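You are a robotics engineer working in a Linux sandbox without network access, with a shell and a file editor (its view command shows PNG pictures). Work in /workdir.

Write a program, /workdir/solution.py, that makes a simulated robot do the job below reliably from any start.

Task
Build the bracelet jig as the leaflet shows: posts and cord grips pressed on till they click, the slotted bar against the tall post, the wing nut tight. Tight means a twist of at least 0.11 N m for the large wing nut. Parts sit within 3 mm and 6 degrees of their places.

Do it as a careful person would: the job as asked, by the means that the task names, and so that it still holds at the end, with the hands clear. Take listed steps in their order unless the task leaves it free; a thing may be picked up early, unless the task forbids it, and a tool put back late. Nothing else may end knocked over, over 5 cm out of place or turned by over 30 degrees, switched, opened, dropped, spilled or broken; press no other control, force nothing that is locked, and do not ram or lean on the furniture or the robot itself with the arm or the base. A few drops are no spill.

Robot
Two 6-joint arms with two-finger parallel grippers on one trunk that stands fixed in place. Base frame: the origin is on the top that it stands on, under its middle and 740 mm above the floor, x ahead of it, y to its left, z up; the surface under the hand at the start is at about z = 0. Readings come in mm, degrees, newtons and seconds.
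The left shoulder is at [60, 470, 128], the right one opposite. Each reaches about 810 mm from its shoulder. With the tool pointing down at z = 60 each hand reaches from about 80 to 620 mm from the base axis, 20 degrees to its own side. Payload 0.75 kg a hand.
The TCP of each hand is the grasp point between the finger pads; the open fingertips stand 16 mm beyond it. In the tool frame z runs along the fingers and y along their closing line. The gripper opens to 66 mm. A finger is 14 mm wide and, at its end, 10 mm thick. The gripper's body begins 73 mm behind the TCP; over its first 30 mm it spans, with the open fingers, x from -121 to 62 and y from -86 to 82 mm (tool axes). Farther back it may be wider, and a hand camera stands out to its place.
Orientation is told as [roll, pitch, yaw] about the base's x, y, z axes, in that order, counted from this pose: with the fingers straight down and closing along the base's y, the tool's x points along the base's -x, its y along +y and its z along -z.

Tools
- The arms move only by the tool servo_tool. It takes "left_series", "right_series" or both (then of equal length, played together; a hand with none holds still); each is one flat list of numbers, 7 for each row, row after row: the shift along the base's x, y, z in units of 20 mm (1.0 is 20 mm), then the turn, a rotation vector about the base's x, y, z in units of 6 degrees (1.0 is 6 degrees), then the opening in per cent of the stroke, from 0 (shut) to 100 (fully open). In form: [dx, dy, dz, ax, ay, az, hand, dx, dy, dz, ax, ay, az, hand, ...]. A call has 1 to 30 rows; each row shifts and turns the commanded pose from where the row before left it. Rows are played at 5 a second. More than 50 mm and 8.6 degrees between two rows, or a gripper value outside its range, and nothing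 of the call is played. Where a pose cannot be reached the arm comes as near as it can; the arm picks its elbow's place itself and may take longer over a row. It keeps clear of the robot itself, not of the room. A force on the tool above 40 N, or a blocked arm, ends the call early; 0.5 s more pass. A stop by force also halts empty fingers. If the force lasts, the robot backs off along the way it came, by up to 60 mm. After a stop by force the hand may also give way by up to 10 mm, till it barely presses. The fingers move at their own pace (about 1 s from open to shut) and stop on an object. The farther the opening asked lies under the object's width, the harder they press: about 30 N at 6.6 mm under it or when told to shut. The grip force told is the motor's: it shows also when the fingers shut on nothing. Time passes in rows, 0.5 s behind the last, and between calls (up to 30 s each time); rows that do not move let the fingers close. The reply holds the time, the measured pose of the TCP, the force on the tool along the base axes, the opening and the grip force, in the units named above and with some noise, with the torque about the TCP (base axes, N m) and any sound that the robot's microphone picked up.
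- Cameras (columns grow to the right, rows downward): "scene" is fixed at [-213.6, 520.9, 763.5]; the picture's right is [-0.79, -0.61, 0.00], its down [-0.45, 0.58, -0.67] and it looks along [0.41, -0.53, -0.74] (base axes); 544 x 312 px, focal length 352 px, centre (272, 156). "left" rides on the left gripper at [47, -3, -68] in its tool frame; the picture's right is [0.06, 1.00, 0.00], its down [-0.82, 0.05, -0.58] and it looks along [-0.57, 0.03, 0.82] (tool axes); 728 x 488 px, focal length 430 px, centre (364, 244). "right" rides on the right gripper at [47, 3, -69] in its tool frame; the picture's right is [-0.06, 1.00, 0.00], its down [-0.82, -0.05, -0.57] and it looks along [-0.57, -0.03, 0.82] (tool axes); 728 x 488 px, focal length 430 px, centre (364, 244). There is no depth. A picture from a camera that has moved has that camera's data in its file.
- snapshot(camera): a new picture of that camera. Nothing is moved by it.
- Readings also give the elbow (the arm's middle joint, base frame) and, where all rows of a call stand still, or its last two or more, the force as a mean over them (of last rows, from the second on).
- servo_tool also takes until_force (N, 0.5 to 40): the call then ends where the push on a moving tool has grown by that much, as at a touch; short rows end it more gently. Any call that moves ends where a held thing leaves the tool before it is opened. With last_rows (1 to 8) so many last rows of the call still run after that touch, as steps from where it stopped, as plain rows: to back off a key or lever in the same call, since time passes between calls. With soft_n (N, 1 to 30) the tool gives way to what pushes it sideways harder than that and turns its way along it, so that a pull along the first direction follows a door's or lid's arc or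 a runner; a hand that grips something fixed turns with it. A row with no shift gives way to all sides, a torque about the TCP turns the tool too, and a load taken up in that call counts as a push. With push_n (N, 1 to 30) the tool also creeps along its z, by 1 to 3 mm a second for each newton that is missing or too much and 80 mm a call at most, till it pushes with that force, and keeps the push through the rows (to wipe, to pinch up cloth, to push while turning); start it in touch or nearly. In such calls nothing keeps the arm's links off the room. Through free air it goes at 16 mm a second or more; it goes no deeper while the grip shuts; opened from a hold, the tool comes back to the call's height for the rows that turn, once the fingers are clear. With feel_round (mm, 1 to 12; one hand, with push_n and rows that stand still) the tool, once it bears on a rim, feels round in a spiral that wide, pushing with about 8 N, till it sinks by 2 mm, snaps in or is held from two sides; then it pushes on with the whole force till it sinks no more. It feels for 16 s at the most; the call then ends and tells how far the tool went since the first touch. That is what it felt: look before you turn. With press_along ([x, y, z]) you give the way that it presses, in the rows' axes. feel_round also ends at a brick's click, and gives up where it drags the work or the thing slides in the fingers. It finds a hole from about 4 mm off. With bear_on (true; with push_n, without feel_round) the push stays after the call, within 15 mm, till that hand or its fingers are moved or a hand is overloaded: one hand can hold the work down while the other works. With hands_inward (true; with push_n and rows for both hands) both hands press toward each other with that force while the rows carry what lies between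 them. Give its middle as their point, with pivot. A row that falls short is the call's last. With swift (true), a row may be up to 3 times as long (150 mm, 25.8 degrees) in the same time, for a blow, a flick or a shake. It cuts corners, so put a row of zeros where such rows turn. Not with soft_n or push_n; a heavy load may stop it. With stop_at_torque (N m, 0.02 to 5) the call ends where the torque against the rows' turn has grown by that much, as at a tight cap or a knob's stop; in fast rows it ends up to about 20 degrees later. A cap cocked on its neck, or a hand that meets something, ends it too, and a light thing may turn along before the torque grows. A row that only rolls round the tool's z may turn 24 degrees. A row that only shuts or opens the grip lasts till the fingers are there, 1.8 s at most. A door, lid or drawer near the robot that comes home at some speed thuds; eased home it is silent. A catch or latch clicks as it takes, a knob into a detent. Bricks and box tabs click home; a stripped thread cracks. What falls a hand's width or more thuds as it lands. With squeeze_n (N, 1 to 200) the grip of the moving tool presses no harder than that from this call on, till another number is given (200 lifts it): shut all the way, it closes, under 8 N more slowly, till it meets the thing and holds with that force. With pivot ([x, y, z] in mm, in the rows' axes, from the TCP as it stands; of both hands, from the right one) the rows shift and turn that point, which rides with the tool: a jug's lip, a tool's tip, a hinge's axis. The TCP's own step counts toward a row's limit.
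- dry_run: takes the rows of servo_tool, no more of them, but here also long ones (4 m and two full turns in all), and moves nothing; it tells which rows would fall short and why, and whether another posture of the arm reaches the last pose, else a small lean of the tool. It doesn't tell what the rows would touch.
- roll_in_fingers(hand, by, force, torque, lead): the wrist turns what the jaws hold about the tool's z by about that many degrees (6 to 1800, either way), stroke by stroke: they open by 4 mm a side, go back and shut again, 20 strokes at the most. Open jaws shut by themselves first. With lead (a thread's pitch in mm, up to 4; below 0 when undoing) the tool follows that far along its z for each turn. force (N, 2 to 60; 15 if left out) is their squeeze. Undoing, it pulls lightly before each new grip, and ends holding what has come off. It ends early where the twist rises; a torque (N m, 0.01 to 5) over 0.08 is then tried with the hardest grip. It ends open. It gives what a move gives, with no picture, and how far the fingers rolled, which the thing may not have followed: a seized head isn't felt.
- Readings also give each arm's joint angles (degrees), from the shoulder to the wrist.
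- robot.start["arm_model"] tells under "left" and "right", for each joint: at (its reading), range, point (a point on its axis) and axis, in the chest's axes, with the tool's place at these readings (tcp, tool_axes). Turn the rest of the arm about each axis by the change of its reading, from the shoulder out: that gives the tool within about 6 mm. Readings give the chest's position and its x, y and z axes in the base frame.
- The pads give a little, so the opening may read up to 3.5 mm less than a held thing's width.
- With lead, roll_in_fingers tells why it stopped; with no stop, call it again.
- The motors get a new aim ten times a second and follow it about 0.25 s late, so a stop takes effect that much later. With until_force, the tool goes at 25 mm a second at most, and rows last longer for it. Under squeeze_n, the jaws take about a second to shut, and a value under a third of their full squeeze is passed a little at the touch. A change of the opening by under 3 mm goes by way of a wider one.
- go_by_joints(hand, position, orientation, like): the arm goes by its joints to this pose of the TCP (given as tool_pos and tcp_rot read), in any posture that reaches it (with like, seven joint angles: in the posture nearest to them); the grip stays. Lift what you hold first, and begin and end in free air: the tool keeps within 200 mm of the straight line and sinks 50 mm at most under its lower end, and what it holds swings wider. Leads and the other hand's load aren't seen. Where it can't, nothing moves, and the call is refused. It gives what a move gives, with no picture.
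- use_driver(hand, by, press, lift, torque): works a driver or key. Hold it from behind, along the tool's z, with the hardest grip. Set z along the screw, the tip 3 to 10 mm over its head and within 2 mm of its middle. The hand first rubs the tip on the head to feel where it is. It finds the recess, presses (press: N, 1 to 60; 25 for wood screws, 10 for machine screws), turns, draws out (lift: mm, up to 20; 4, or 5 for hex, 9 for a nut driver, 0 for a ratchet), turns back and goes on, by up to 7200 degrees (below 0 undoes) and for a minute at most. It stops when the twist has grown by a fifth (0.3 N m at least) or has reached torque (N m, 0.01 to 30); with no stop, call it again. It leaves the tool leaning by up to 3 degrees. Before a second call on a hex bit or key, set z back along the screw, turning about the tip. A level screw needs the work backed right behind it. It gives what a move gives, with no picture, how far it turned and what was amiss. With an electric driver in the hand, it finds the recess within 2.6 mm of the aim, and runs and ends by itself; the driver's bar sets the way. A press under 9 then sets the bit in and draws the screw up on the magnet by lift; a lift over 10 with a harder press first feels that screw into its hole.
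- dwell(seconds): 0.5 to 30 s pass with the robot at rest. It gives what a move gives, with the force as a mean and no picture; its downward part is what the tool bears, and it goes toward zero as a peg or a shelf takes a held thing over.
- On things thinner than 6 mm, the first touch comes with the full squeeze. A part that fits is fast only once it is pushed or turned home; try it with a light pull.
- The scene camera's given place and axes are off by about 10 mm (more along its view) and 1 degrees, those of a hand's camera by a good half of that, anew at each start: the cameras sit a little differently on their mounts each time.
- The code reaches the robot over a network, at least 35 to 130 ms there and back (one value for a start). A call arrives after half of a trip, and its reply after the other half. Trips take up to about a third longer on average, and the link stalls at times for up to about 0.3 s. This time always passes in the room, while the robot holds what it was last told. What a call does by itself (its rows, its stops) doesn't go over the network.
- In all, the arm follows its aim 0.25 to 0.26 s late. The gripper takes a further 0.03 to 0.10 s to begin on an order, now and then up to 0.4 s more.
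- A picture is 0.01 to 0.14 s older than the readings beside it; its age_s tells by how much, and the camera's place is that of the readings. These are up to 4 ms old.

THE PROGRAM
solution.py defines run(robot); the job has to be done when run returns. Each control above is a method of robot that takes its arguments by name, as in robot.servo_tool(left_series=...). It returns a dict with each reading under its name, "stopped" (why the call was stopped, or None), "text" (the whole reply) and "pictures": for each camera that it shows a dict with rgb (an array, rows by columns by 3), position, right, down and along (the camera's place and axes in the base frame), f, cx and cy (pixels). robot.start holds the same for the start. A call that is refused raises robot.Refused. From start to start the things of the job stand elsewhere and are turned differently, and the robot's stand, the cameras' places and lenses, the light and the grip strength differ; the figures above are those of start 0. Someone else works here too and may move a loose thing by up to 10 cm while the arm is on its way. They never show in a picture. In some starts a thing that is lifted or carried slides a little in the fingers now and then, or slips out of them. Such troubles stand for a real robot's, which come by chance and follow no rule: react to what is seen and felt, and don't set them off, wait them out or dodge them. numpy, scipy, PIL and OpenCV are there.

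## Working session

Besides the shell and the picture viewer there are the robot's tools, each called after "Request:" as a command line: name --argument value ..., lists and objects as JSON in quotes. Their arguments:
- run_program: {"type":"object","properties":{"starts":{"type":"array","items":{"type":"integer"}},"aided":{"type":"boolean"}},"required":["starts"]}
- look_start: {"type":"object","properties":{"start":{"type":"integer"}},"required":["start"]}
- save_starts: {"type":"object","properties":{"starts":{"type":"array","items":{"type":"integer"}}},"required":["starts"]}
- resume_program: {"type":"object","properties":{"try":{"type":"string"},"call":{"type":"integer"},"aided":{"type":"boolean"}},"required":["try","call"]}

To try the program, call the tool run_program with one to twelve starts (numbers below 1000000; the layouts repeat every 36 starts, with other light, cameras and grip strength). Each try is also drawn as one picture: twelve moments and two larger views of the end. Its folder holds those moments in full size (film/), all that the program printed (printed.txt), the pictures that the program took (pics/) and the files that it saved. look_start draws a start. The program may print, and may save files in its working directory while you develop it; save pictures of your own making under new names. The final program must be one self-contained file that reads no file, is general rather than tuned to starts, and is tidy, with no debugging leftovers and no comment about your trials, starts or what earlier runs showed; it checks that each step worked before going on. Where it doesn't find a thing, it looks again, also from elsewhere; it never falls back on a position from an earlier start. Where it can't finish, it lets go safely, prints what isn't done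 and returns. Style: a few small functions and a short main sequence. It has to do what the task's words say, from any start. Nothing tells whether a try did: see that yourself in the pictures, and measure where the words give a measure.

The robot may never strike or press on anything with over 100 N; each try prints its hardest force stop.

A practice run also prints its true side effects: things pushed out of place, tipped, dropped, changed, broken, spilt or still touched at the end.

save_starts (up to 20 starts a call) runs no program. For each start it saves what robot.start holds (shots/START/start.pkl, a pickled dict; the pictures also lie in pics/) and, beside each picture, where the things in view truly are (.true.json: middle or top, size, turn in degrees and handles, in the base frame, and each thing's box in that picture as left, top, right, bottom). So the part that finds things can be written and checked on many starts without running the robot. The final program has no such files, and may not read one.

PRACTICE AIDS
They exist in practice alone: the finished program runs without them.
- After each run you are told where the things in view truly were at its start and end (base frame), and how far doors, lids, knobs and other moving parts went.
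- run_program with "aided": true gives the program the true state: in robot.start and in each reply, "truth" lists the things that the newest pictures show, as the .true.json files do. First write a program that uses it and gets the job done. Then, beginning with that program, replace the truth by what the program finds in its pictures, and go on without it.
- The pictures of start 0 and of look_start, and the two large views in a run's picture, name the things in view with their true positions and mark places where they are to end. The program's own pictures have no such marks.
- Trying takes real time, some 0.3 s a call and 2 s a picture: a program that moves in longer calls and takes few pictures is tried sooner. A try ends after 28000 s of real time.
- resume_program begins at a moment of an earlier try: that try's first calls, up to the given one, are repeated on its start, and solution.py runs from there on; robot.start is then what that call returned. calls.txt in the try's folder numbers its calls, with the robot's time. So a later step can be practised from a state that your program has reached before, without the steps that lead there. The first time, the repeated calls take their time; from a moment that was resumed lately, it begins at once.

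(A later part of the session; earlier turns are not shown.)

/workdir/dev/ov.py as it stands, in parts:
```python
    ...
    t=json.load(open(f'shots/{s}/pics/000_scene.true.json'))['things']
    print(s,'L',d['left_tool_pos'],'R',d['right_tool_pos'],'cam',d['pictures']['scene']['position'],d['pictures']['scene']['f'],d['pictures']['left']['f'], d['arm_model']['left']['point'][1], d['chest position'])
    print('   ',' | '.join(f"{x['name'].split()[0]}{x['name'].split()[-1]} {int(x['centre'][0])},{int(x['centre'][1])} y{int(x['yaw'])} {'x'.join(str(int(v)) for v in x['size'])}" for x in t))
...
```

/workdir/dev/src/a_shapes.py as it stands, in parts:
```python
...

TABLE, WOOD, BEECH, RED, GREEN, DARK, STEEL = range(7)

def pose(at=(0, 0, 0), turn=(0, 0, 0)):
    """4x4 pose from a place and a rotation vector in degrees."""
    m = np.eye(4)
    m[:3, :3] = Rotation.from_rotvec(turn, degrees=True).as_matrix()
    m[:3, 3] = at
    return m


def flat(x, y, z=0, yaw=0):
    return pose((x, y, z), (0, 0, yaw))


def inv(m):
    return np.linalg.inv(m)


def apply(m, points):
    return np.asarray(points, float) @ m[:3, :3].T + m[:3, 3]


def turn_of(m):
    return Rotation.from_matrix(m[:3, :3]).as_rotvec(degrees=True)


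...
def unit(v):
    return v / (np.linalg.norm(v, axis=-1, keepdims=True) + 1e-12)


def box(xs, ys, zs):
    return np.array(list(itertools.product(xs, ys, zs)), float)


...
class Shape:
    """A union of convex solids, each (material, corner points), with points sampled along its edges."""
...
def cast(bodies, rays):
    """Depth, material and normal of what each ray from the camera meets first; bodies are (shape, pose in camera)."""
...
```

View /workdir/dev/m.png

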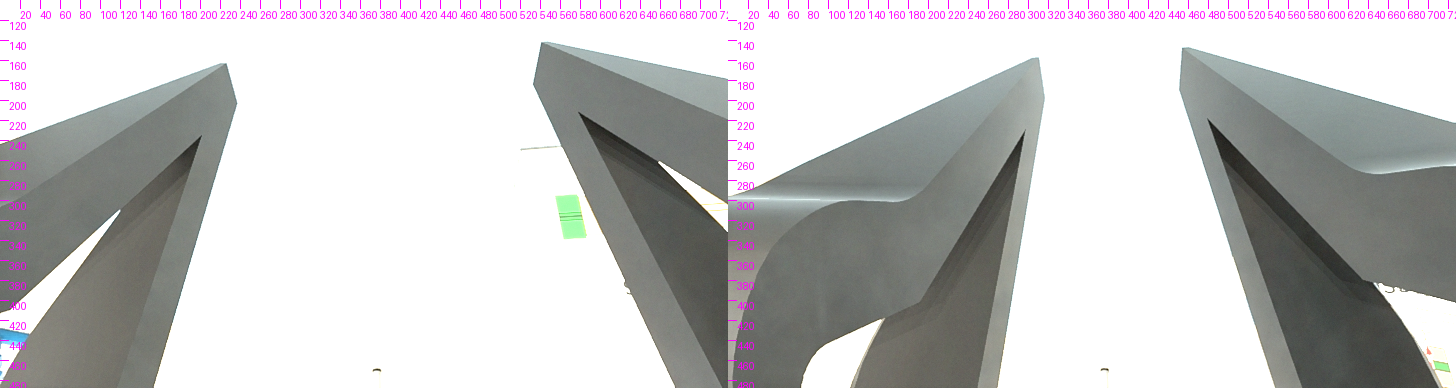

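View /workdir/dev/m2.png

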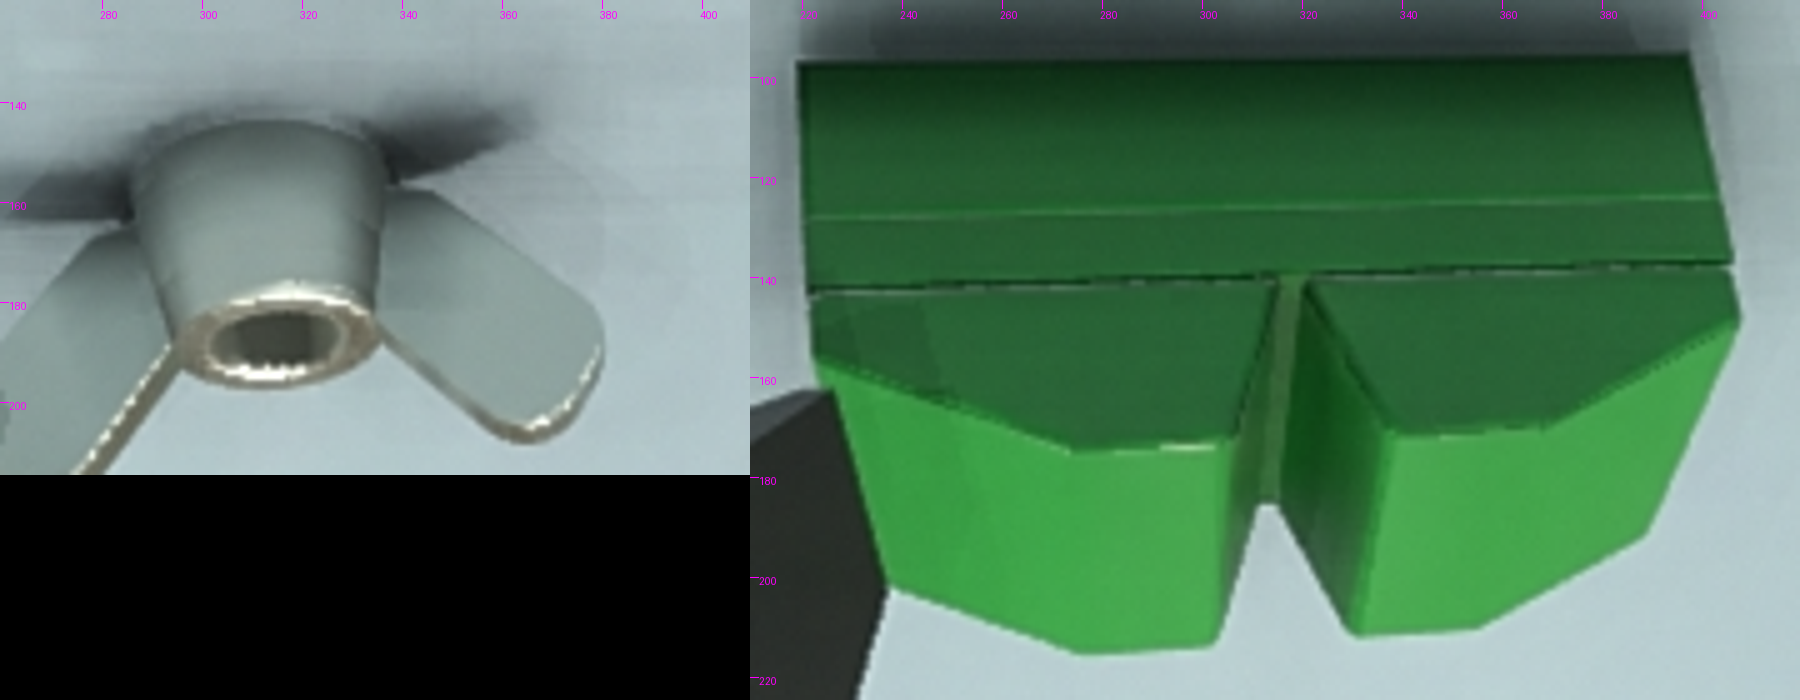

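```bash
cd /workdir; cat > dev/src/c_view.py <<'E'


def ramp(x, lo, hi):
    return np.clip((x - lo) / (hi - lo), 0, 1)


class View:
    """One picture, with how well each pixel's colour fits each material."""

    def __init__(self, picture, table_colour=None):
        self.rgb = picture["rgb"].astype(np.float32)
        self.f, self.centre = picture["f"], np.array([picture["cx"], picture["cy"]]) - 0.5
        self.told = pose(picture["position"])
        self.told[:3, :3] = Rotation.from_matrix(np.c_[picture["right"], picture["down"], picture["along"]]).as_matrix()
        self.table_colour = self.bluest() if table_colour is None else table_colour
        r, g, b = cv2.split(np.log((cv2.GaussianBlur(self.rgb, (0, 0), 0.6) + 6) / (self.table_colour + 6)))
        warm, pink, light = r - b, r - g, (r + g + b) / 3
        dark = ramp(light, -0.65, -1.0) * ramp(np.abs(pink), 0.45, 0.3) * ramp(warm, 0.55, 0.4)
        red, green = ramp(pink - 0.5 * (g - b), 0.4, 0.65), ramp(g - np.maximum(r, b), 0.15, 0.35)
        wood = ramp(warm, 0.18, 0.34) * (1 - dark) * (1 - red) * (1 - green)
        table = np.clip(1 - wood - dark - red - green, 0, 1)
        self.fits = np.dstack([table, wood, wood, red, green, dark, 1 - red - green]).astype(np.float32)

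    def bluest(self):
        pixels = self.rgb[::4, ::4].reshape(-1, 3)
        pixels = pixels[(pixels.min(1) > 45) & (pixels.max(1) < 250)]
        blue = pixels[:, 2] / pixels[:, 0]
        return np.median(pixels[blue > np.quantile(blue, 0.95) * 0.95], axis=0)

    def project(self, p):
        return p[..., :2] / np.maximum(p[..., 2:], 1) * self.f + self.centre

    def rays(self, uv):
        return np.c_[(uv - self.centre) / self.f, np.ones(len(uv))]

    def inside(self, uv, margin=2):
        return ((uv > margin) & (uv < np.array(self.rgb.shape[1::-1]) - 1 - margin)).all(-1)


def sample(image, uv):
    uv = uv.astype(np.float32)
    return cv2.remap(image, uv[..., 0], uv[..., 1], cv2.INTER_LINEAR, borderMode=cv2.BORDER_REPLICATE)


def visible_edges(view, shape, m, others):
    """The shape's edge points that the camera sees: index, pixel, pixel step along the edge, material on each side."""
    p = apply(m, shape.point)
    front1, front2 = (((n @ m[:3, :3].T) * p).sum(1) < 0 for n in (shape.n1, shape.n2))
    sharp = (shape.n1 * shape.n2).sum(1) < 0.8
    uv = view.project(p)
    i = np.flatnonzero(((front1 != front2) | (front1 & sharp)) & view.inside(uv) & (p[:, 2] > 20))
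    step = view.project(p[i] + shape.along[i] @ m[:3, :3].T) - uv[i]
    across = unit(step[:, ::-1] * [1, -1])
    seen = cast([(shape, m), *others], view.rays(np.vstack([uv[i], uv[i] - 1.5 * across, uv[i] + 1.5 * across])))
    depth, material, normal = (np.split(a, 3) for a in seen)
    alike = (material[1] == material[2]) & ((normal[1] * normal[2]).sum(1) > 0.9)
    keep = (depth[0] > p[i, 2] - 0.5) & (np.minimum(depth[1], depth[2]) > p[i, 2] * 0.9) & ~alike
    return i[keep], uv[i][keep], step[keep], np.c_[material[1], material[2]][keep]


def edge_strength(view, uv, step, sides, reach):
    """For each edge point, how much the picture looks like that edge at each pixel offset across it."""
    across = unit(step[:, ::-1] * [1, -1])
    line = uv[:, None] + np.arange(-reach - 2, reach + 3)[:, None] * across[:, None]
    colour = sum(sample(view.rgb, line + k * step[:, None]) for k in (-0.4, -0.2, 0, 0.2, 0.4)) / 5
    slope = np.linalg.norm(colour[:, 3:-1] - colour[:, 1:-3], axis=2)
    slope /= np.sqrt(colour[:, 2:-2].mean(2) + 20) * 0.12 * np.sqrt(view.table_colour.mean() / 170)
    u, v = np.clip(line.round().astype(int), 0, np.array(view.rgb.shape[1::-1]) - 1).transpose(2, 0, 1)
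    near, far = (view.fits[v, u, sides[:, k, None]] for k in (0, 1))
    tinted = (sides != STEEL).all(1)[:, None]
    near, far = (np.where((sides[:, k, None] == TABLE) & tinted, 1 - other, own)
                 for k, own, other in ((0, near, far), (1, far, near)))
    return slope / (slope + 30) * (0.1 + near[:, :-4] * far[:, 4:]) * view.inside(line[:, 2:-2], 0), across


def peaks(strength):
    """Offsets (to a fraction of a pixel) and heights of the local maxima in each row."""
    a, b, c = strength[:, :-2], strength[:, 1:-1], strength[:, 2:]
    top = (b > a) & (b >= c)
    offset = np.arange(b.shape[1]) - b.shape[1] // 2 + top * 0.5 * (a - c) / np.minimum(a - 2 * b + c, -1e-9)
    return offset, b * top


def nudge(m, x):
    return m @ pose(x[:3], x[3:])


def gap(a, b):
    """Shift (mm) and turn (degrees) from pose a to pose b, in a's axes."""
    d = inv(a) @ b
    return np.r_[d[:3, 3], turn_of(d)]


def pixel_rates(view, m, points, across):
    """How far each point moves across its edge in the picture for each of the six ways to nudge the pose."""
    p = apply(m, points)
    way = view.f / p[:, 2:] * np.c_[across, -(across * p[:, :2]).sum(1) / p[:, 2]] @ m[:3, :3]
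    return np.c_[way, np.radians(np.cross(points, way))]


def fit(view, shape, m, slack, others=(), reaches=(14, 7, 4), prior=None):
    """Moves a pose (in the camera's frame) till the shape's edges lie on the picture's.

    slack is how far (3 x mm, 3 x degrees) it may well lie from the prior. Gives the pose, the share of edge
    points that found an edge, and how sure the pose is (information matrix).
    """
    prior = m if prior is None else prior
    stiff = np.diag(1 / np.square(np.asarray(slack, float)))
    for reach in reaches:
        i, uv, step, sides = visible_edges(view, shape, m, others)
        if len(i) < 8:
            return m, 0.0, stiff
        strength, across = edge_strength(view, uv, step, sides, reach)
        offset, height = peaks(strength)
        length = np.minimum(np.linalg.norm(step, axis=1), 8) / 25
        for spread in np.geomspace(reach / 2, max(reach / 6, 0.7), 5):
            miss = offset - ((view.project(apply(m, shape.point[i])) - uv) * across).sum(1)[:, None]
            odds = height ** 2 * np.exp(-0.5 * (miss / spread) ** 2)
            found = odds.sum(1) / (odds.sum(1) + 0.01)
            pull = (odds * miss).sum(1) / (odds.sum(1) + 1e-9)
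            rates = pixel_rates(view, m, shape.point[i], across)
            weighted = rates.T * (length * found / min(spread, 1.5) ** 2)
            sure = weighted @ rates + stiff
            m = nudge(m, np.linalg.solve(sure, weighted @ pull - stiff @ gap(prior, m)))
    return m, float(np.average(found, weights=length)), sure
E
cat > dev/dv.py <<'E'
import pickle,json,glob,os,sys,time
for f in ['a_shapes','c_view']: exec(open(f'/workdir/dev/src/{f}.py').read())
from PIL import Image
np.set_printoptions(precision=2,suppress=True,linewidth=170)
def loadpic(path):
    d=json.load(open(path.replace('.png','.json')));d['rgb']=np.array(Image.open(path).convert('RGB'));return d
def overlay(view,bodies,sc=2,crop=True,others=()):
    im=cv2.resize(view.rgb.astype('uint8'),None,fx=sc,fy=sc,interpolation=cv2.INTER_CUBIC);allp=[]
    for k,(s,m) in enumerate(bodies):
        i,uv,step,sides=visible_edges(view,s,m,[b for j,b in enumerate(bodies) if j!=k]+list(others))
        for a,d in zip(uv,step):
            p,q=((a-d*.25+.5)*sc-.5)*16,((a+d*.25+.5)*sc-.5)*16
            cv2.line(im,tuple(p.astype(int).tolist()),tuple(q.astype(int).tolist()),[(255,0,255),(0,80,255),(0,255,255),(255,255,0)][k%4],1,cv2.LINE_AA,4)
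        allp.append(uv)
    if crop and len(np.vstack(allp)):
        allp=np.vstack(allp)*sc;lo=np.maximum(allp.min(0)-25,0).astype(int);hi=(allp.max(0)+25).astype(int);im=im[lo[1]:hi[1],lo[0]:hi[0]]
    return im
def sheet(ims,out='/workdir/dev/m.png',W=1600):
    x=y=h=0;pos=[]
    for i in ims:
        if x+i.shape[1]>W and x: x=0;y+=h;h=0
        pos.append((x,y));x+=i.shape[1]+2;h=max(h,i.shape[0]+2)
    im=Image.new('RGB',(W,y+h))
    for i,p in zip(ims,pos): im.paste(Image.fromarray(np.ascontiguousarray(i)),p)
    im.save(out)
def calibrate(make,params,free,shots,rounds=4,slack=(20,20,20,8,8,8),reaches=(6,4)):
    """shots: list of [view, pose, others]"""
    from scipy.optimize import least_squares
    for r in range(rounds):
        s=make(**params);data=[]
        for sh in shots:
            v,m,o=sh;m,q,_=fit(v,s,m,slack,o,reaches);sh[1]=m
            i,uv,step,sides=visible_edges(v,s,m,o);st,ac=edge_strength(v,uv,step,sides,5)
            off,h=peaks(st);sc=h**2*np.exp(-.5*(off/2.5)**2);k=sc.argmax(1);n=np.arange(len(i))
            ok=h[n,k]>.2;data.append((i[ok],(uv+off[n,k][:,None]*ac)[ok],ac[ok],np.minimum(np.linalg.norm(step,axis=1),8)[ok]/8))
        from scipy.spatial import cKDTree
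        D=[]
        for f in free:
            s2=make(**{**params,f:params[f]+.01});t=cKDTree(np.c_[s2.point,s2.n1+s2.n2]);j=t.query(np.c_[s.point,s.n1+s.n2])[1]
            d=s2.point[j]-s.point;u=unit(s2.along[j]);d-=u*(d*u).sum(1)[:,None];d[np.linalg.norm(d,axis=1)>.05]=0;D.append(d/.01)
        D=np.array(D)
        def res(x):
            P=s.point+np.tensordot(x[:len(free)],D,1);out=[x[:len(free)]*.3]
            for k,(sh,(i,q,ac,w)) in enumerate(zip(shots,data)):
                y=x[len(free)+6*k:][:6];out+=[((sh[0].project(apply(nudge(sh[1],y),P[i]))-q)*ac).sum(1)*np.sqrt(w),y*.1]
            return np.concatenate(out)
        sol=least_squares(res,np.zeros(len(free)+6*len(shots)),loss='soft_l1',f_scale=.4)
        for k,f in enumerate(free): params[f]=round(params[f]+sol.x[k],3)
        for k,sh in enumerate(shots): sh[1]=nudge(sh[1],sol.x[len(free)+6*k:][:6])
    print({k:round(float(params[k]),2) for k in free},'median res',np.median(np.abs(sol.fun)).round(2))
    return make(**params)
E
cat > dev/cal_finger.py <<'E'
exec(open('/workdir/dev/dv.py').read())
L=pickle.load(open('/workdir/runs/006_start0/log.pkl','rb'))
def rpy2R(a): return Rotation.from_euler('xyz',a,degrees=True).as_matrix()@np.diag([-1.,1,-1])
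from scipy.optimize import least_squares
for side in ['right','left']:
    obs=[]
    for e in L:
        if e['tag'] in('finger66','finger50','finger40','finger30','finger20') and e['side']==side:
            v=View(e['pic']);T=pose(e['read'][side+'_tool_pos']);T[:3,:3]=rpy2R(e['read'][side+'_tcp_rot']);M=inv(T)@v.told
            w=float(e['tag'][6:])
            g=v.rgb.mean(2);mask=(g<85).astype('uint8')
            n,lab=cv2.connectedComponents(mask)
            out=[]
            for sgn in(-1,1):
                c=v.project(apply(inv(M),[[0,sgn*(w/2+8),-12]]))[0]
                # tip = top-most pixel of the component that holds the bottom corner region
                ys,xs=np.nonzero(mask[:, :380] if sgn<0 else mask[:,380:]);xs=xs+(0 if sgn<0 else 380)
                cs,_=cv2.findContours((mask*((np.arange(728)<380)==(sgn<0))).astype('uint8'),cv2.RETR_EXTERNAL,cv2.CHAIN_APPROX_NONE)
                c=max(cs,key=cv2.contourArea);ap=cv2.approxPolyDP(c,1.5,True)[:,0];k=ap[:,1].argmin();out.append(np.roll(ap,-k+3,0)[:7].tolist())
            print(side,w,out)
    print(M)
E
python3 dev/cal_finger.py
```

```text
right 66.0 [[[0, 487], [153, 487], [236, 206], [226, 163], [214, 165], [0, 244], [0, 412]], [[727, 304], [727, 179], [550, 142], [541, 142], [533, 185], [625, 379], [624, 385]]]
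right 50.0 [[[53, 487], [204, 487], [272, 202], [263, 161], [253, 162], [0, 264], [0, 304]], [[663, 311], [727, 360], [727, 196], [509, 144], [502, 145], [497, 189], [617, 486]]]
right 40.0 [[[88, 487], [236, 487], [294, 200], [286, 159], [278, 160], [33, 265], [0, 281]], [[727, 266], [727, 209], [502, 150], [478, 146], [474, 189], [582, 487], [727, 487]]]
right 30.0 [[[122, 487], [269, 486], [316, 198], [310, 158], [303, 158], [81, 260], [26, 288]], [[709, 265], [727, 262], [727, 223], [460, 147], [454, 148], [451, 190], [547, 487]]]
right 20.0 [[[301, 487], [338, 200], [334, 157], [328, 156], [107, 266], [69, 287], [51, 293]], [[727, 232], [702, 233], [442, 150], [430, 149], [428, 191], [512, 487], [674, 487]]]
right 66.0 [[[0, 487], [153, 487], [236, 206], [226, 163], [214, 165], [0, 244], [0, 412]], [[727, 304], [727, 179], [550, 142], [541, 142], [533, 185], [625, 379], [623, 383]]]
[[ -0.06  -0.82  -0.57  46.11]
 [  1.    -0.05  -0.03   2.52]
 [ -0.    -0.58   0.82 -67.81]
 [  0.     0.     0.     1.  ]]
left 66.0 [[[206, 280], [234, 210], [228, 168], [221, 167], [0, 232], [0, 407], [73, 346]], [[707, 6], [700, 8], [701, 5], [697, 4], [692, 9], [691, 6], [680, 14]]]
left 50.0 [[[232, 329], [270, 210], [266, 170], [260, 169], [0, 256], [0, 487], [180, 487]], [[705, 10], [702, 11], [699, 7], [703, 5], [693, 6], [695, 7], [690, 10]]]
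left 40.0 [[[256, 372], [250, 360], [292, 213], [290, 171], [276, 173], [0, 275], [0, 306]], [[727, 347], [727, 284], [491, 184], [478, 182], [470, 224], [539, 486], [686, 487]]]
left 30.0 [[[248, 486], [314, 216], [314, 175], [312, 172], [306, 172], [125, 246], [115, 247]], [[535, 210], [533, 213], [462, 181], [455, 181], [448, 223], [462, 286], [457, 287]]]
left 20.0 [[[281, 487], [337, 214], [337, 174], [331, 173], [188, 238], [172, 238], [179, 237]], [[708, 10], [706, 11], [702, 7], [703, 4], [696, 5], [697, 8], [693, 8]]]
left 66.0 [[[207, 278], [234, 208], [228, 168], [221, 167], [0, 232], [0, 407], [70, 347]], [[706, 7], [712, 6], [707, 5], [710, 3], [705, 3], [701, 7], [698, 6]]]
[[  0.06  -0.82  -0.57  47.74]
 [  1.     0.05   0.03  -2.11]
 [ -0.    -0.58   0.82 -68.32]
 [  0.     0.     0.     1.  ]]
```

```bash
cd /workdir; cat > dev/cal_finger.py <<'E'
exec(open('/workdir/dev/dv.py').read())
def rpy2R(a): return Rotation.from_euler('xyz',a,degrees=True).as_matrix()@np.diag([-1.,1,-1])
def make(a,t,b,c,d,e,w=66):
    f=np.vstack([box((-a,a),(e,t),(16,)),box((-b,b),(c,d),(-40,))])+[0,w/2,0]
    return Shape((DARK,f),(DARK,f*[1,-1,1]))
par=dict(a=4.7,t=1.5,b=12,c=2,d=22,e=0)
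shots=[];nom=[]
for s in range(0,36):
    d=pickle.load(open(f'/workdir/shots/{s}/start.pkl','rb'))
    for side in['left','right']:
        v=View(d['pictures'][side]);T=pose(d[side+'_tool_pos']);T[:3,:3]=rpy2R(d[side+'_tcp_rot']);M=inv(v.told)@T
        shots.append([v,M,[]]);nom.append(M)
print(np.std([inv(m)[:3,3] for m in nom[::2]],0),np.mean([inv(m)[:3,3] for m in nom[::2]],0),np.mean([inv(m)[:3,3] for m in nom[1::2]],0))
print(np.mean([turn_of(inv(m)) for m in nom[::2]],0),np.mean([turn_of(inv(m)) for m in nom[1::2]],0),np.std([turn_of(inv(m)) for m in nom[1::2]],0))
S=make(**par)
def tips(v):
    dark=(v.fits[...,DARK]>.5).astype('uint8');dark=cv2.morphologyEx(dark,cv2.MORPH_OPEN,np.ones((5,5)))
    return dark
for sh in shots:
    sh[1],q,_=fit(sh[0],S,sh[1],(8,8,8,.6,.6,.6),reaches=(60,40,25,14,7,4));sh.append(q)
print(np.array([sh.pop() for sh in shots]))
S=calibrate(make,par,['a','t','b','c','d'],shots[:14],slack=(8,8,8,.6,.6,.6),rounds=5,reaches=(20,10,4))
sheet([overlay(sh[0],[(S,sh[1])],1,False)[100:] for sh in shots[:6]])
E
python3 dev/cal_finger.py
```

```text
[1.14 0.97 0.49] [ 46.92  -2.73 -68.31] [ 46.78   2.75 -67.24]
[-28.07 -26.45  83.62] [-26.86 -28.53  90.2 ] [0.07 0.05 0.06]
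[0.28 0.3  0.35 0.44 0.32 0.3  0.32 0.31 0.29 0.36 0.33 0.28 0.29 0.3  0.4  0.1  0.35 0.35 0.22 0.28 0.33 0.26 0.34 0.34 0.25 0.32 0.38 0.35 0.29 0.41 0.19 0.31 0.31
 0.31 0.36 0.22 0.27 0.37 0.29 0.31 0.28 0.32 0.25 0.27 0.17 0.23 0.38 0.29 0.31 0.31 0.37 0.36 0.27 0.32 0.32 0.3  0.31 0.34 0.25 0.33 0.35 0.38 0.34 0.31 0.28 0.29
 0.29 0.35 0.3  0.36 0.3  0.28]
{'a': 5.51, 't': 0.3, 'b': 11.25, 'c': 0.98, 'd': 31.3} median res 0.22
```

View /workdir/dev/m.png

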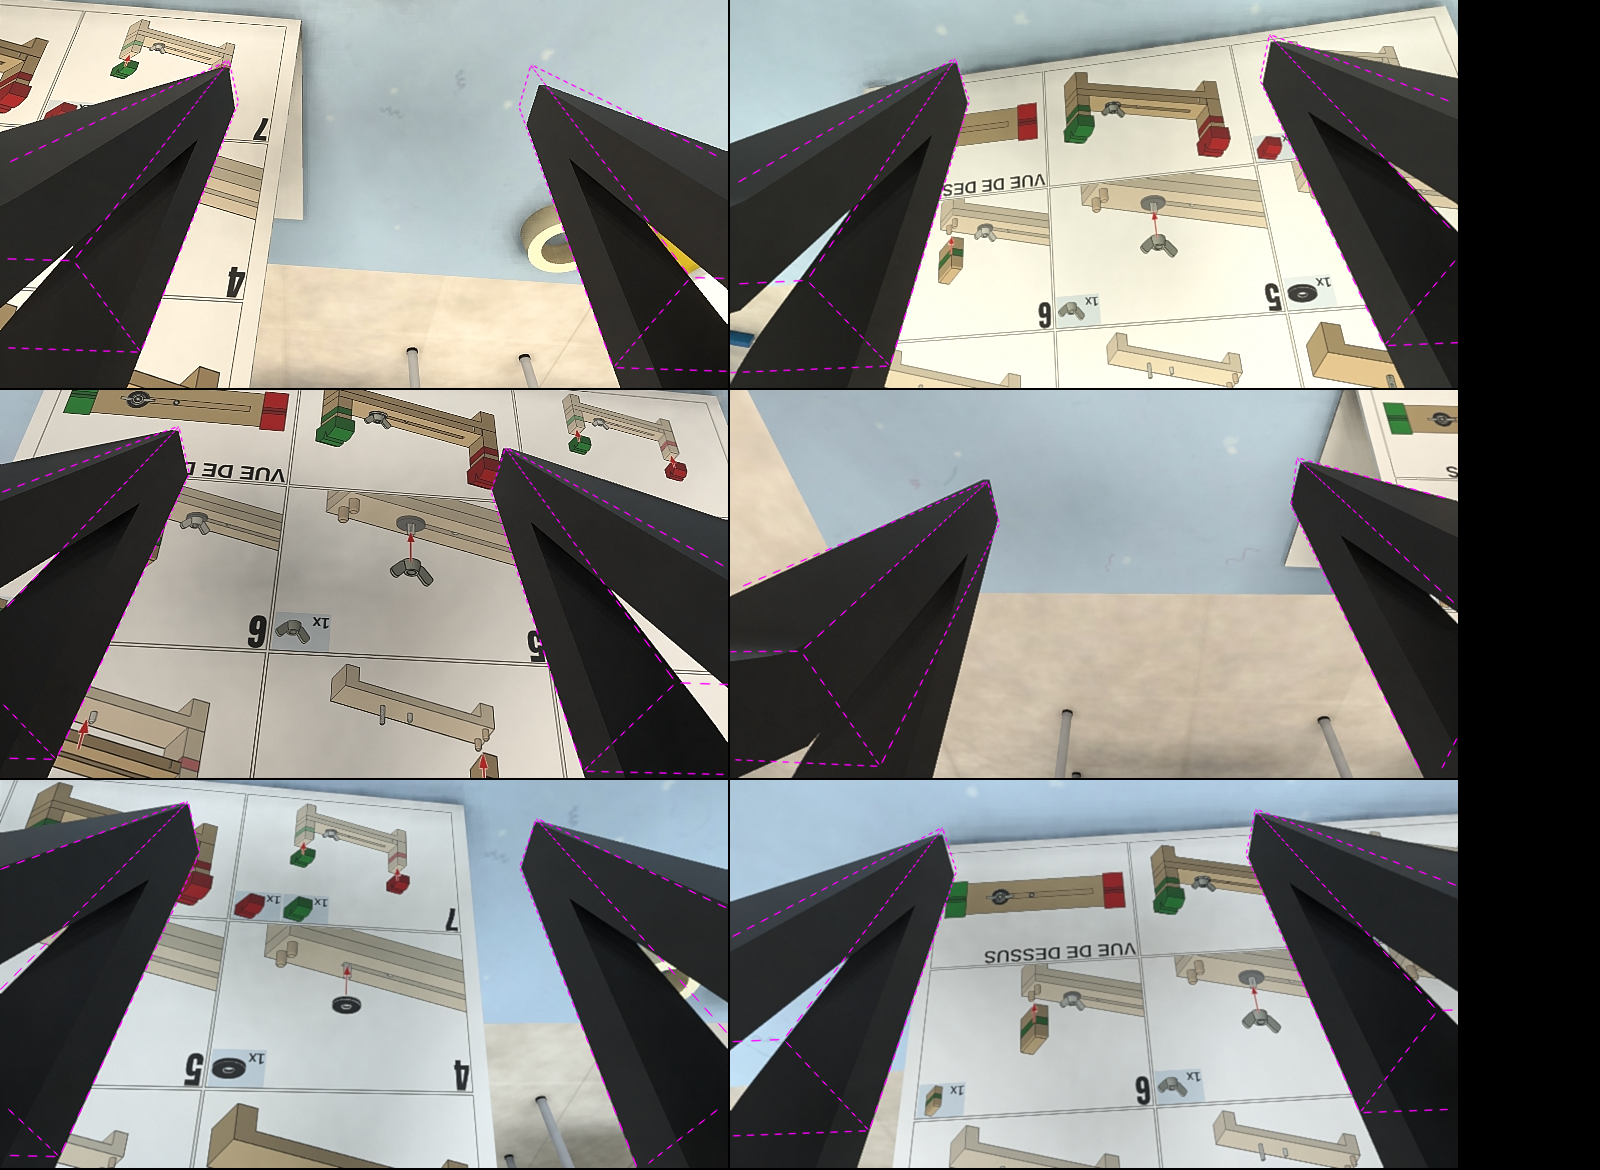

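```bash
cd /workdir; python3 - <<'E'
import re
s=open('dev/src/a_shapes.py').read()
s=s.replace("TABLE, WOOD, BEECH, RED, GREEN, DARK, STEEL = range(7)","TABLE, WOOD, BEECH, RED, GREEN, DARK, STEEL, FINGER = range(8)")
open('dev/src/a_shapes.py','w').write(s)
s=open('dev/src/c_view.py').read()
s=s.replace("dark, 1 - red - green])","dark, 1 - red - green, dark])")
s=s.replace("alike = (material[1] == material[2]) & ((normal[1] * normal[2]).sum(1) > 0.9)","alike = (material[1] == material[2]) & (((normal[1] * normal[2]).sum(1) > 0.9) | (material[1] == FINGER))")
open('dev/src/c_view.py','w').write(s)
E
cat > dev/cal_finger.py <<'E'
exec(open('/workdir/dev/dv.py').read())
from scipy.optimize import least_squares
def rpy2R(a): return Rotation.from_euler('xyz',a,degrees=True).as_matrix()@np.diag([-1.,1,-1])
L=pickle.load(open('/workdir/runs/006_start0/log.pkl','rb'))
def make(a,t,b,c,d,e,w=66):
    f=np.vstack([box((-a,a),(e,t),(16,)),box((-b,b),(c,d),(-60,))])+[0,w/2,0]
    return Shape((FINGER,f),(FINGER,f*[1,-1,1]))
e=[e for e in L if e['side']=='right'][0];v=View(e['pic']);T=pose(e['read']['right_tool_pos']);T[:3,:3]=rpy2R(e['read']['right_tcp_rot']);M=inv(v.told)@T
# (w, sign, kind, pixel): points on the outer-near line (o), inner-far line (i), tip corners (A near, B far)
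obs=[(66,-1,'i',(153,487)),(66,-1,'B',(236.5,203)),(66,-1,'A',(226.5,162.5)),(66,-1,'o',(214,165)),(66,-1,'o',(0,244)),(66,1,'o',(727,179)),(66,1,'o',(550,142)),(66,1,'A',(540.5,141.5)),(66,1,'B',(532.5,184)),(66,1,'i',(625,379)),
(50,-1,'i',(204,487)),(50,-1,'B',(272.5,201)),(50,-1,'A',(263.5,160.5)),(50,-1,'o',(0,264)),(50,1,'o',(727,196)),(50,1,'A',(501.5,144.5)),(50,1,'B',(496.5,187)),(50,1,'i',(617,486)),
(40,-1,'i',(236,487)),(40,-1,'B',(294.5,200)),(40,-1,'o',(33,265)),(40,1,'o',(727,209)),(40,1,'B',(473.5,189)),(40,1,'i',(582,487)),
(30,-1,'i',(269,486)),(30,-1,'B',(316.5,198)),(30,-1,'A',(310.5,157.5)),(30,-1,'o',(81,260)),(30,1,'o',(727,223)),(30,1,'A',(453.5,147.5)),(30,1,'B',(450.5,190)),(30,1,'i',(547,487)),
(20,-1,'i',(301,487)),(20,-1,'o',(107,266)),(20,1,'o',(702,233)),(20,1,'i',(512,487))]
def res(x):
    a,t,b,c,d,e,b2=x[:7];m=nudge(M,x[7:]);out=list(x[10:]/.5)
    for w,s,k,q in obs:
        P=lambda p: v.project(apply(m,[[p[0],s*(p[1]+w/2),p[2]]]))[0]
        if k=='A': out+=list(P((a,e,16))-q)
        elif k=='B': out+=list(P((-a,0,16))-q)
        else:
            p0,p1=(P((a,t,16)),P((b,d,-20))) if k=='o' else (P((-a,0,16)),P((-b2,c,-20)))
            n=unit(p1-p0);out.append(n[0]*(q[1]-p0[1])-n[1]*(q[0]-p0[0]))
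    return np.array(out)
r=least_squares(res,[4.7,1.5,9,1,18,0,9,0,0,0,0,0,0]);print(r.x,r.fun)
E
python3 dev/cal_finger.py
```

```text
[ 4.95  1.39 11.58  3.76 17.73 -0.01 18.6   4.91  3.89  1.17  0.34 -0.01 -0.33] [ 0.69 -0.02 -0.65 -0.11  0.64  0.14 -0.3   0.07  0.09 -0.08  0.31 -0.13 -0.04  0.51  0.36  0.73 -0.6  -0.11 -0.21 -0.05  0.01 -0.37  0.17  0.1   0.06  0.06 -0.19  0.
  0.27  0.09 -0.15 -0.42  0.29  0.31  0.06 -0.58  0.14 -0.28 -0.01  0.2  -0.05 -0.44  0.14 -0.45 -0.25  0.22  0.39 -0.17 -0.09  0.27 -0.33  0.13 -0.05]
```

```bash
cd /workdir; cat > dev/cal_parts.py <<'E'
exec(open('/workdir/dev/dv.py').read())
def rpy2R(a): return Rotation.from_euler('xyz',a,degrees=True).as_matrix()@np.diag([-1.,1,-1])
def fingers(w):
    f=np.vstack([box((-5,5),(0,1.4),(16,)),box((-32.2,18.2),(7.5,34),(-56,))])+[0,w/2,0]
    return Shape((FINGER,f),(FINGER,f*[1,-1,1]))
F=fingers(66)
HAND={}
d=pickle.load(open('/workdir/shots/0/start.pkl','rb'))
for side in['left','right']:
    v=View(d['pictures'][side]);T=pose(d[side+'_tool_pos']);T[:3,:3]=rpy2R(d[side+'_tcp_rot']);M=inv(v.told)@T
    HAND[side],q,_=fit(v,F,M,(8,8,8,.6,.6,.6),reaches=(60,40,25,14,7,4));print(side,q,gap(M,HAND[side]))
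TC={s:View(loadpic(f'/workdir/runs/006_start0/pics/{n}_{s}.png')).table_colour for s,n in[('left','080'),('right','067')]}
def shot(run,name,world):
    side=name[4:];v=View(loadpic(f'/workdir/runs/{run}_start0/pics/{name}.png'),TC[side]);return [v,inv(v.told)@world,[(F,HAND[side])]]
def dowels(x,y,r,z,h): return [(BEECH,rod(x,s*y,(r,z-1),(r,z+h-2),(r-1.5,z+h))) for s in(-1,1)]
def base(L,W,H,T,Fw,dx,dy,dr,dh,px,pr,ph,sx,sr,sh):
    return Shape((WOOD,box((-L,L),(-W,W),(H-T,H))),*[(WOOD,box((s*L,s*(L-Fw)),(-W,W),(0,H-T))) for s in(-1,1)],*dowels(dx,dy,dr,H,dh),
      (STEEL,rod(px,0,(pr,H-1),(pr,H+ph-1),(pr-.8,H+ph))),(STEEL,rod(sx,0,(sr,H-1),(sr,H+sh-1),(sr-.8,H+sh))))
def bar(L,W,H,s0,s1,sw,dx,dy,dr,dh):
    return Shape(*[(WOOD,box((-L,L),(s*sw,s*W),(0,H))) for s in(-1,1)],(WOOD,box((-L,s0),(-sw,sw),(0,H))),(WOOD,box((s1,L),(-sw,sw),(0,H))),*dowels(dx,dy,dr,H,dh))
def post(a,b,H,c,cz,z0,z1,col):
    return Shape((WOOD,np.vstack([box((-a,a),(-b,b),(0,H-cz)),box((c-a,a-c),(c-b,b-c),(H,))])),(col,box((-a-.15,a+.15),(-b-.15,b+.15),(z0,z1))))
def grip(a,b,h1,h2,H,y1,y2,y3,col):
    hump=np.array([[x,y,z] for x in(-a,a) for y,z in[(y1,h1),(b,h1),(b,h2),(y3,H),(y2,H)]])
    return Shape((col,box((-a,a),(-b,b),(0,h1))),(col,hump),(col,hump*[1,-1,1]))
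def rest(L,W,T,rx,rw,rl,H,wr,wh,hr,wx):
    return Shape((BEECH,box((-L,L),(-W,W),(0,T))),(BEECH,box((rx-rw,rx+rw),(-rl,rl),(T-1,H))),(DARK,rod(wx,0,(wr,H),(wr,H+wh))),(BEECH,rod(wx,0,(hr,H+wh-1),(hr,H+wh+.05))))
def nut(r0,r1,h,hr,t,x1,z1,x2,z2,x3,z3,x4,z4,z5):
    wing=np.array([[x,y,z] for y in(-t,t) for x,z in[(4,z1),(x1,z1),(x2,z2),(x3,z3),(x4,z4),(4,z5)]])
    return Shape((STEEL,rod(0,0,(r0,0),(r1,h))),(STEEL,wing),(STEEL,wing*[-1,1,1]),(DARK,rod(0,0,(hr,h-1),(hr,h+.05))),step=1.)
J=dict(
base=(base,dict(L=104,W=21,H=30,T=12,Fw=18,dx=-95,dy=10,dr=4,dh=12,px=0,pr=3,ph=9,sx=38,sr=3,sh=24),'L',flat(292,184,0,65),[('005',n+'_left') for n in['005','007','009','012','014','020']]+[('006',n+'_left') for n in['082','085']]),
bar=(bar,dict(L=95,W=21,H=11,s0=-78,s1=45,sw=3.5,dx=86,dy=10,dr=4,dh=12),'L',flat(107,56,0,-73),[('005',n) for n in['018_left','037_left','040_left','042_left','061_right']]+[('006',n) for n in['080_left','085_left','061_right','063_right']]),
short=(post,dict(a=9,b=21,H=47,c=1.5,cz=1.5,z0=17,z1=27,col=GREEN),'b col',flat(52,239,0,9),[('005',n+'_left') for n in['018','024','026','029','031','034']]),
tall=(post,dict(a=9,b=21,H=58,c=1.5,cz=1.5,z0=28,z1=38,col=RED),'b col',flat(159,-118,0,26),[('005',n) for n in['037_left','061_right','064_right','067_right','070_right']]+[('006',n+'_right') for n in['044','046','048','061','063']]),
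green=(grip,dict(a=12.5,b=24.5,h1=13,h2=16,H=24,y1=.7,y2=4,y3=12,col=GREEN),'b col',flat(147,-258,0,167),[('005',n+'_right') for n in['067','070']]+[('006',n+'_right') for n in['055','057']]),
red=(grip,dict(a=12.5,b=24.5,h1=13,h2=16,H=24,y1=.7,y2=4,y3=12,col=RED),'b col',flat(85,295,0,104),[('005',n+'_left') for n in['029','031','034']]),
rest=(rest,dict(L=50,W=22,T=6,rx=-27,rw=6,rl=20,H=16,wr=10.5,wh=3,hr=3.5,wx=-27),'L',flat(299,-42,0,-117),[('005',n+'_right') for n in['052','055','057','064']]+[('006',n+'_right') for n in['048','061','067','071']]),
nut=(nut,dict(r0=7,r1=5.5,h=10,hr=3.3,t=1.3,x1=8.5,z1=2,x2=16.5,z2=10,x3=16,z3=14,x4=12,z4=16,z5=8),'r0',flat(239,-233,0,41),[('005',n+'_right') for n in['046','048']]+[('006',n+'_right') for n in['044','046','048','051']]),
)
def coarse(sh,S):
    v,m,o=sh;best=None
    for du in range(-60,61,20):
        for dv in range(-60,61,20):
            m0=pose(turn=np.degrees([-dv/430,du/430,0]))@m
            m1,q,_=fit(v,S,m0,(10,10,10,4,4,4),o,(12,5))
            if best is None or q>best[0]: best=(q,m1)
    sh[1]=best[1];return best[0]
if __name__=='__main__':
  ims=[]
  for name in sys.argv[1:]:
    make,par,fixed,world,lst=J[name];shots=[shot(r,n,world) for r,n in lst];S=make(**par)
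    m0=[s[1] for s in shots]
    print(name,np.array([coarse(sh,S) for sh in shots]))
    S=calibrate(make,par,[k for k in par if k not in fixed.split()],shots)
    for sh,m,l in zip(shots,m0,lst):
        q=fit(sh[0],S,sh[1],(10,10,10,4,4,4),sh[2],(4,))[1]
        E=world@inv(sh[1])@inv(sh[0].told)
        print(l,round(q,2),'cam err',(world@inv(sh[1]))[:3,3]-sh[0].told[:3,3],turn_of(E));ims.append(overlay(sh[0],[(S,sh[1])],{'base':1,'bar':1,'nut':3}.get(name,2),others=sh[2]))
  sheet(ims)
E
time python3 dev/cal_parts.py base bar
```

```text
left 0.9881102091518685 [ 1.2   4.94 -1.4  -0.39 -0.69 -0.05]
right 0.9873846979992872 [ 4.72  3.73  1.44  0.36  0.11 -0.32]
base [0.88 0.68 0.68 0.74 0.83 0.84 0.91 0.94]
{'W': 20.91, 'H': 33.46, 'T': 11.93, 'Fw': 18.94, 'dx': -94.42, 'dy': 12.41, 'dr': 4.27, 'dh': 13.1, 'px': -0.38, 'pr': 3.21, 'ph': 10.96, 'sx': 37.53, 'sr': 2.7, 'sh': 23.73} median res 0.18
('005', '005_left') 0.9 cam err [-2.05 -6.23  4.59] [-1.13  1.24  1.74]
('005', '007_left') 0.8 cam err [ 1.39 -3.04 13.18] [-1.14  3.46  1.12]
('005', '009_left') 0.88 cam err [-4.86 -6.89 10.66] [-1.1   2.89  1.31]
('005', '012_left') 0.75 cam err [ 0.14 -1.12 11.54] [-0.49  3.12  1.49]
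('005', '014_left') 0.92 cam err [-2.22 -7.41 10.61] [-0.7   3.13  1.16]
('005', '020_left') 0.92 cam err [-2.86  0.04  2.6 ] [-0.07  1.32  1.77]
('006', '082_left') 0.94 cam err [ 5.09  3.93 13.15] [-0.95  2.96  1.43]
('006', '085_left') 0.92 cam err [ 4.75 -0.35  8.42] [-1.17  2.5   1.54]
bar [0.81 0.91 0.92 0.9  0.92 0.93 0.91 0.84 0.88]
{'W': 20.91, 'H': 10.07, 's0': -79.58, 's1': 42.33, 'sw': 3.46, 'dx': 86.06, 'dy': 8.96, 'dr': 4.14, 'dh': 12.11} median res 0.13
('005', '018_left') 0.8 cam err [-5.46 -4.28 15.48] [ 1.71 -0.69  0.91]
('005', '037_left') 0.93 cam err [-4.03 -3.4   0.28] [-1.    2.19  1.72]
('005', '040_left') 0.92 cam err [-5.91 -2.32  1.1 ] [-0.74  0.18  1.87]
('005', '042_left') 0.95 cam err [-7.13 -3.46 -0.42] [-1.13  1.55  1.7 ]
('005', '061_right') 0.94 cam err [-5.52 11.98 -3.79] [ 0.96 -4.22 -2.29]
('006', '080_left') 0.93 cam err [-2.   -5.9   6.81] [0.54 0.42 1.41]
('006', '085_left') 0.94 cam err [-3.25 -6.14  2.17] [-0.4   0.67  1.55]
('006', '061_right') 0.95 cam err [-12.12  12.21  -1.86] [ 4.25 -1.99  0.82]
('006', '063_right') 0.9 cam err [-4.32  8.58 -0.54] [ 1.08 -1.38 -0.79]
real	0m24.450s
user	0m26.187s
sys	0m1.563s
```

View /workdir/dev/m.png

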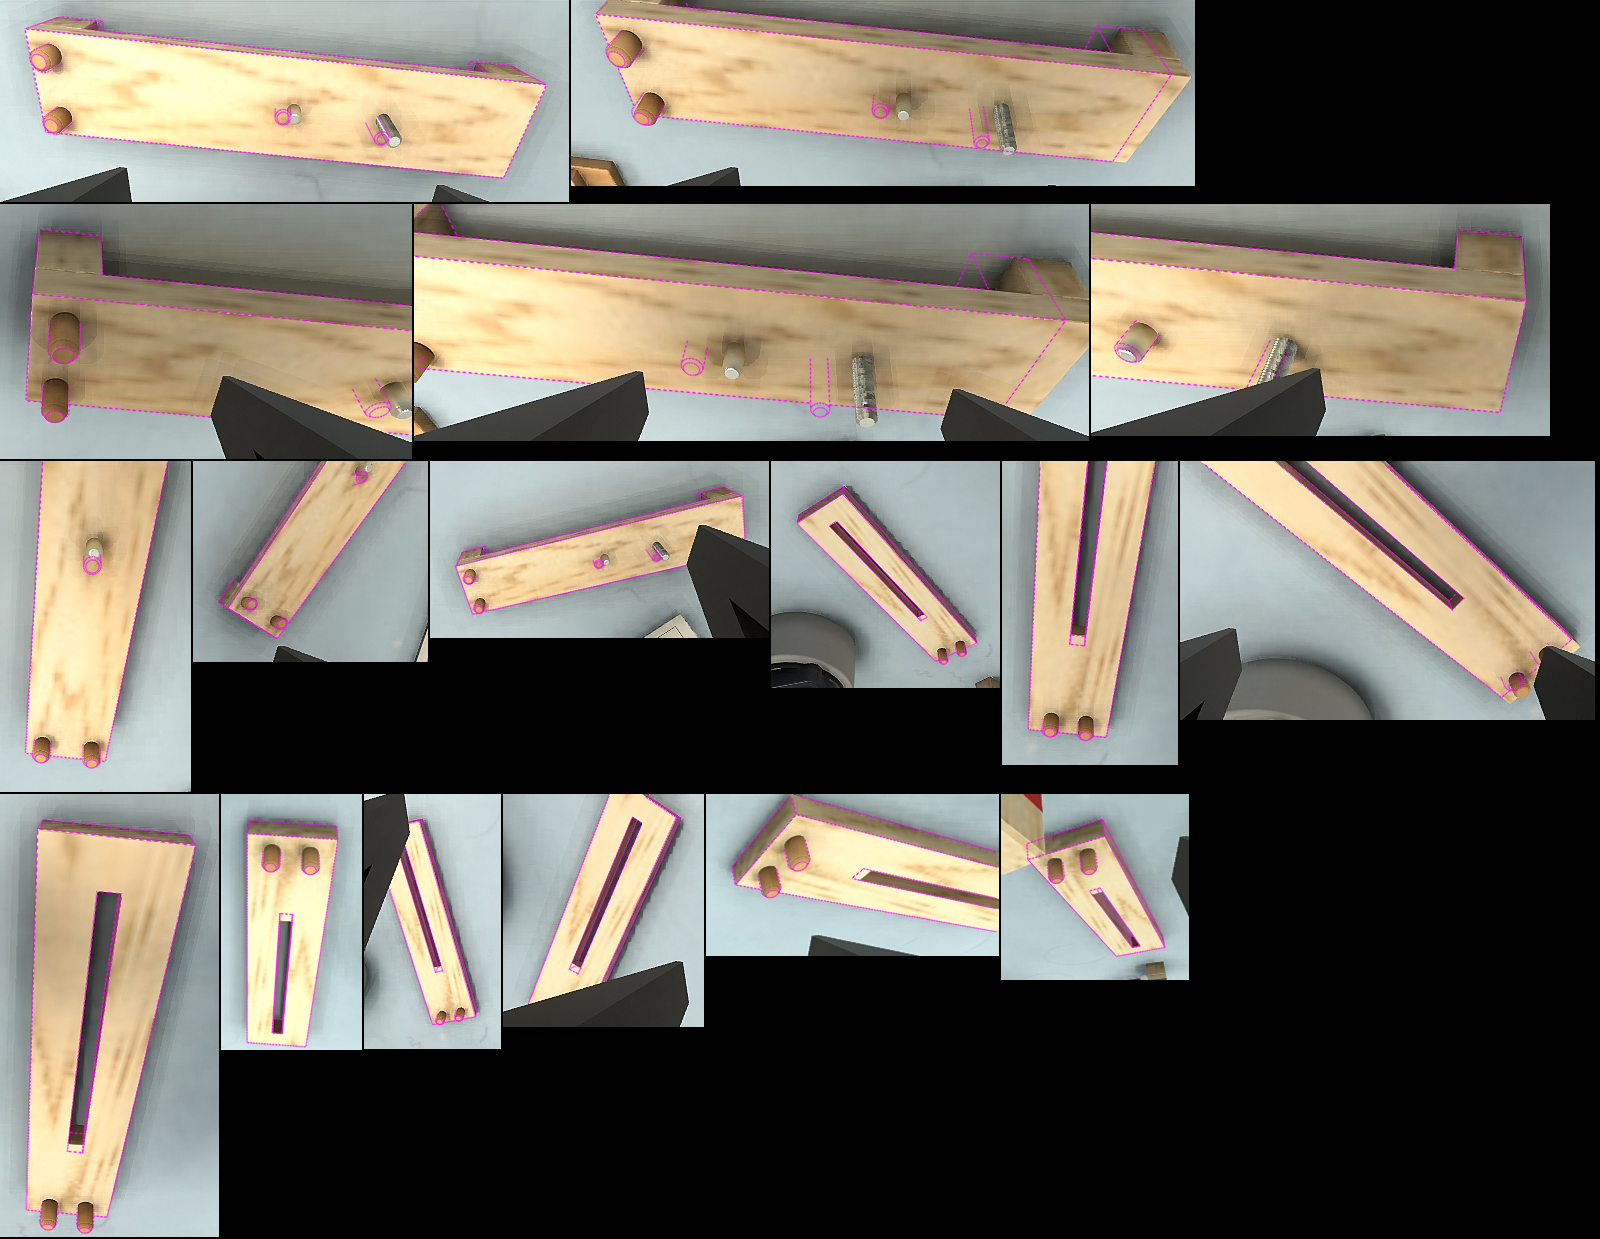

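```bash
cd /workdir; python3 - <<'E'
s=open('dev/cal_parts.py').read()
s=s.replace("H=30,T=12,Fw=18,dx=-95,dy=10,dr=4,dh=12,px=0,pr=3,ph=9,sx=38,sr=3,sh=24","H=32,T=12,Fw=18,dx=-95,dy=12,dr=4,dh=12,px=5,pr=3,ph=9,sx=42,sr=3,sh=24")
s=s.replace("H=11,s0=-78,s1=45,sw=3.5,dx=86,dy=10","H=10,s0=-80,s1=38,sw=3.5,dx=86,dy=9")
s=s.replace("    sh[1]=best[1];return","""    m=best[1]
    for d in range(-18,19,3):
        m1,q,_=fit(v,S,m@flat(d,0),(10,10,10,4,4,4),o,(7,4))
        if q>best[0]: best=(q,m1)
    sh[1]=best[1];return""")
s=s.replace("print(l,round(q,2),'cam err',(world@inv(sh[1]))[:3,3]-sh[0].told[:3,3],turn_of(E));","")
open('dev/cal_parts.py','w').write(s)
E
time python3 dev/cal_parts.py base bar; cp dev/m.png dev/m2.png;  python3 dev/cal_parts.py short tall green red rest nut
```

```text
left 0.9881102091518685 [ 1.2   4.94 -1.4  -0.39 -0.69 -0.05]
right 0.9873846979992872 [ 4.72  3.73  1.44  0.36  0.11 -0.32]
base [0.94 0.88 0.74 0.83 0.89 0.94 0.96 0.96]
{'W': 20.91, 'H': 29.4, 'T': 10.56, 'Fw': 17.89, 'dx': -94.99, 'dy': 12.43, 'dr': 4.17, 'dh': 12.17, 'px': 4.03, 'pr': 2.82, 'ph': 10.18, 'sx': 42.12, 'sr': 2.84, 'sh': 23.74} median res 0.14
bar [0.83 0.98 0.96 0.95 0.96 0.96 0.97 0.96 0.92]
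{'W': 20.9, 'H': 10.1, 's0': -79.58, 's1': 36.69, 'sw': 3.46, 'dx': 86.08, 'dy': 9.01, 'dr': 4.14, 'dh': 12.13} median res 0.13
left 0.9881102091518685 [ 1.2   4.94 -1.4  -0.39 -0.69 -0.05]
right 0.9873846979992872 [ 4.72  3.73  1.44  0.36  0.11 -0.32]
short [0.87 0.87 0.9  0.91 0.89 0.87]
{'a': 9.02, 'H': 46.81, 'c': 1.29, 'cz': 2.22, 'z0': 17.63, 'z1': 27.9} median res 0.12
tall [0.91 0.87 0.86 0.87 0.86 0.84 0.91 0.84 0.91 0.87]
{'a': 8.99, 'H': 57.87, 'c': 1.26, 'cz': 2.06, 'z0': 29.02, 'z1': 38.83} median res 0.13
green [0.94 0.95 0.89 0.86]
{'a': 12.05, 'h1': 14.49, 'h2': 17.21, 'H': 24.12, 'y1': 0.71, 'y2': 3.91, 'y3': 12.73} median res 0.32
red [0.95 0.96 0.92]
{'a': 12.21, 'h1': 14.37, 'h2': 17.73, 'H': 24.54, 'y1': 0.64, 'y2': 4.18, 'y3': 12.45} median res 0.19
rest [0.91 0.88 0.84 0.94 0.89 0.91 0.95 0.95]
{'W': 22.07, 'T': 6.67, 'rx': -26.78, 'rw': 6.01, 'rl': 19.96, 'H': 15.29, 'wr': 10.98, 'wh': 2.83, 'hr': 3.38, 'wx': -27.04} median res 0.14
nut [0.89 0.75 0.81 0.71 0.77 0.8 ]
{'r1': 5.34, 'h': 9.49, 'hr': 3.27, 't': 1.28, 'x1': 8.93, 'z1': 3.05, 'x2': 16.36, 'z2': 10.5, 'x3': 15.95, 'z3': 14.07, 'x4': 11.63, 'z4': 16.42, 'z5': 8.77} median res 0.33
real	0m26.385s
user	0m26.833s
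sys	0m2.234s
```

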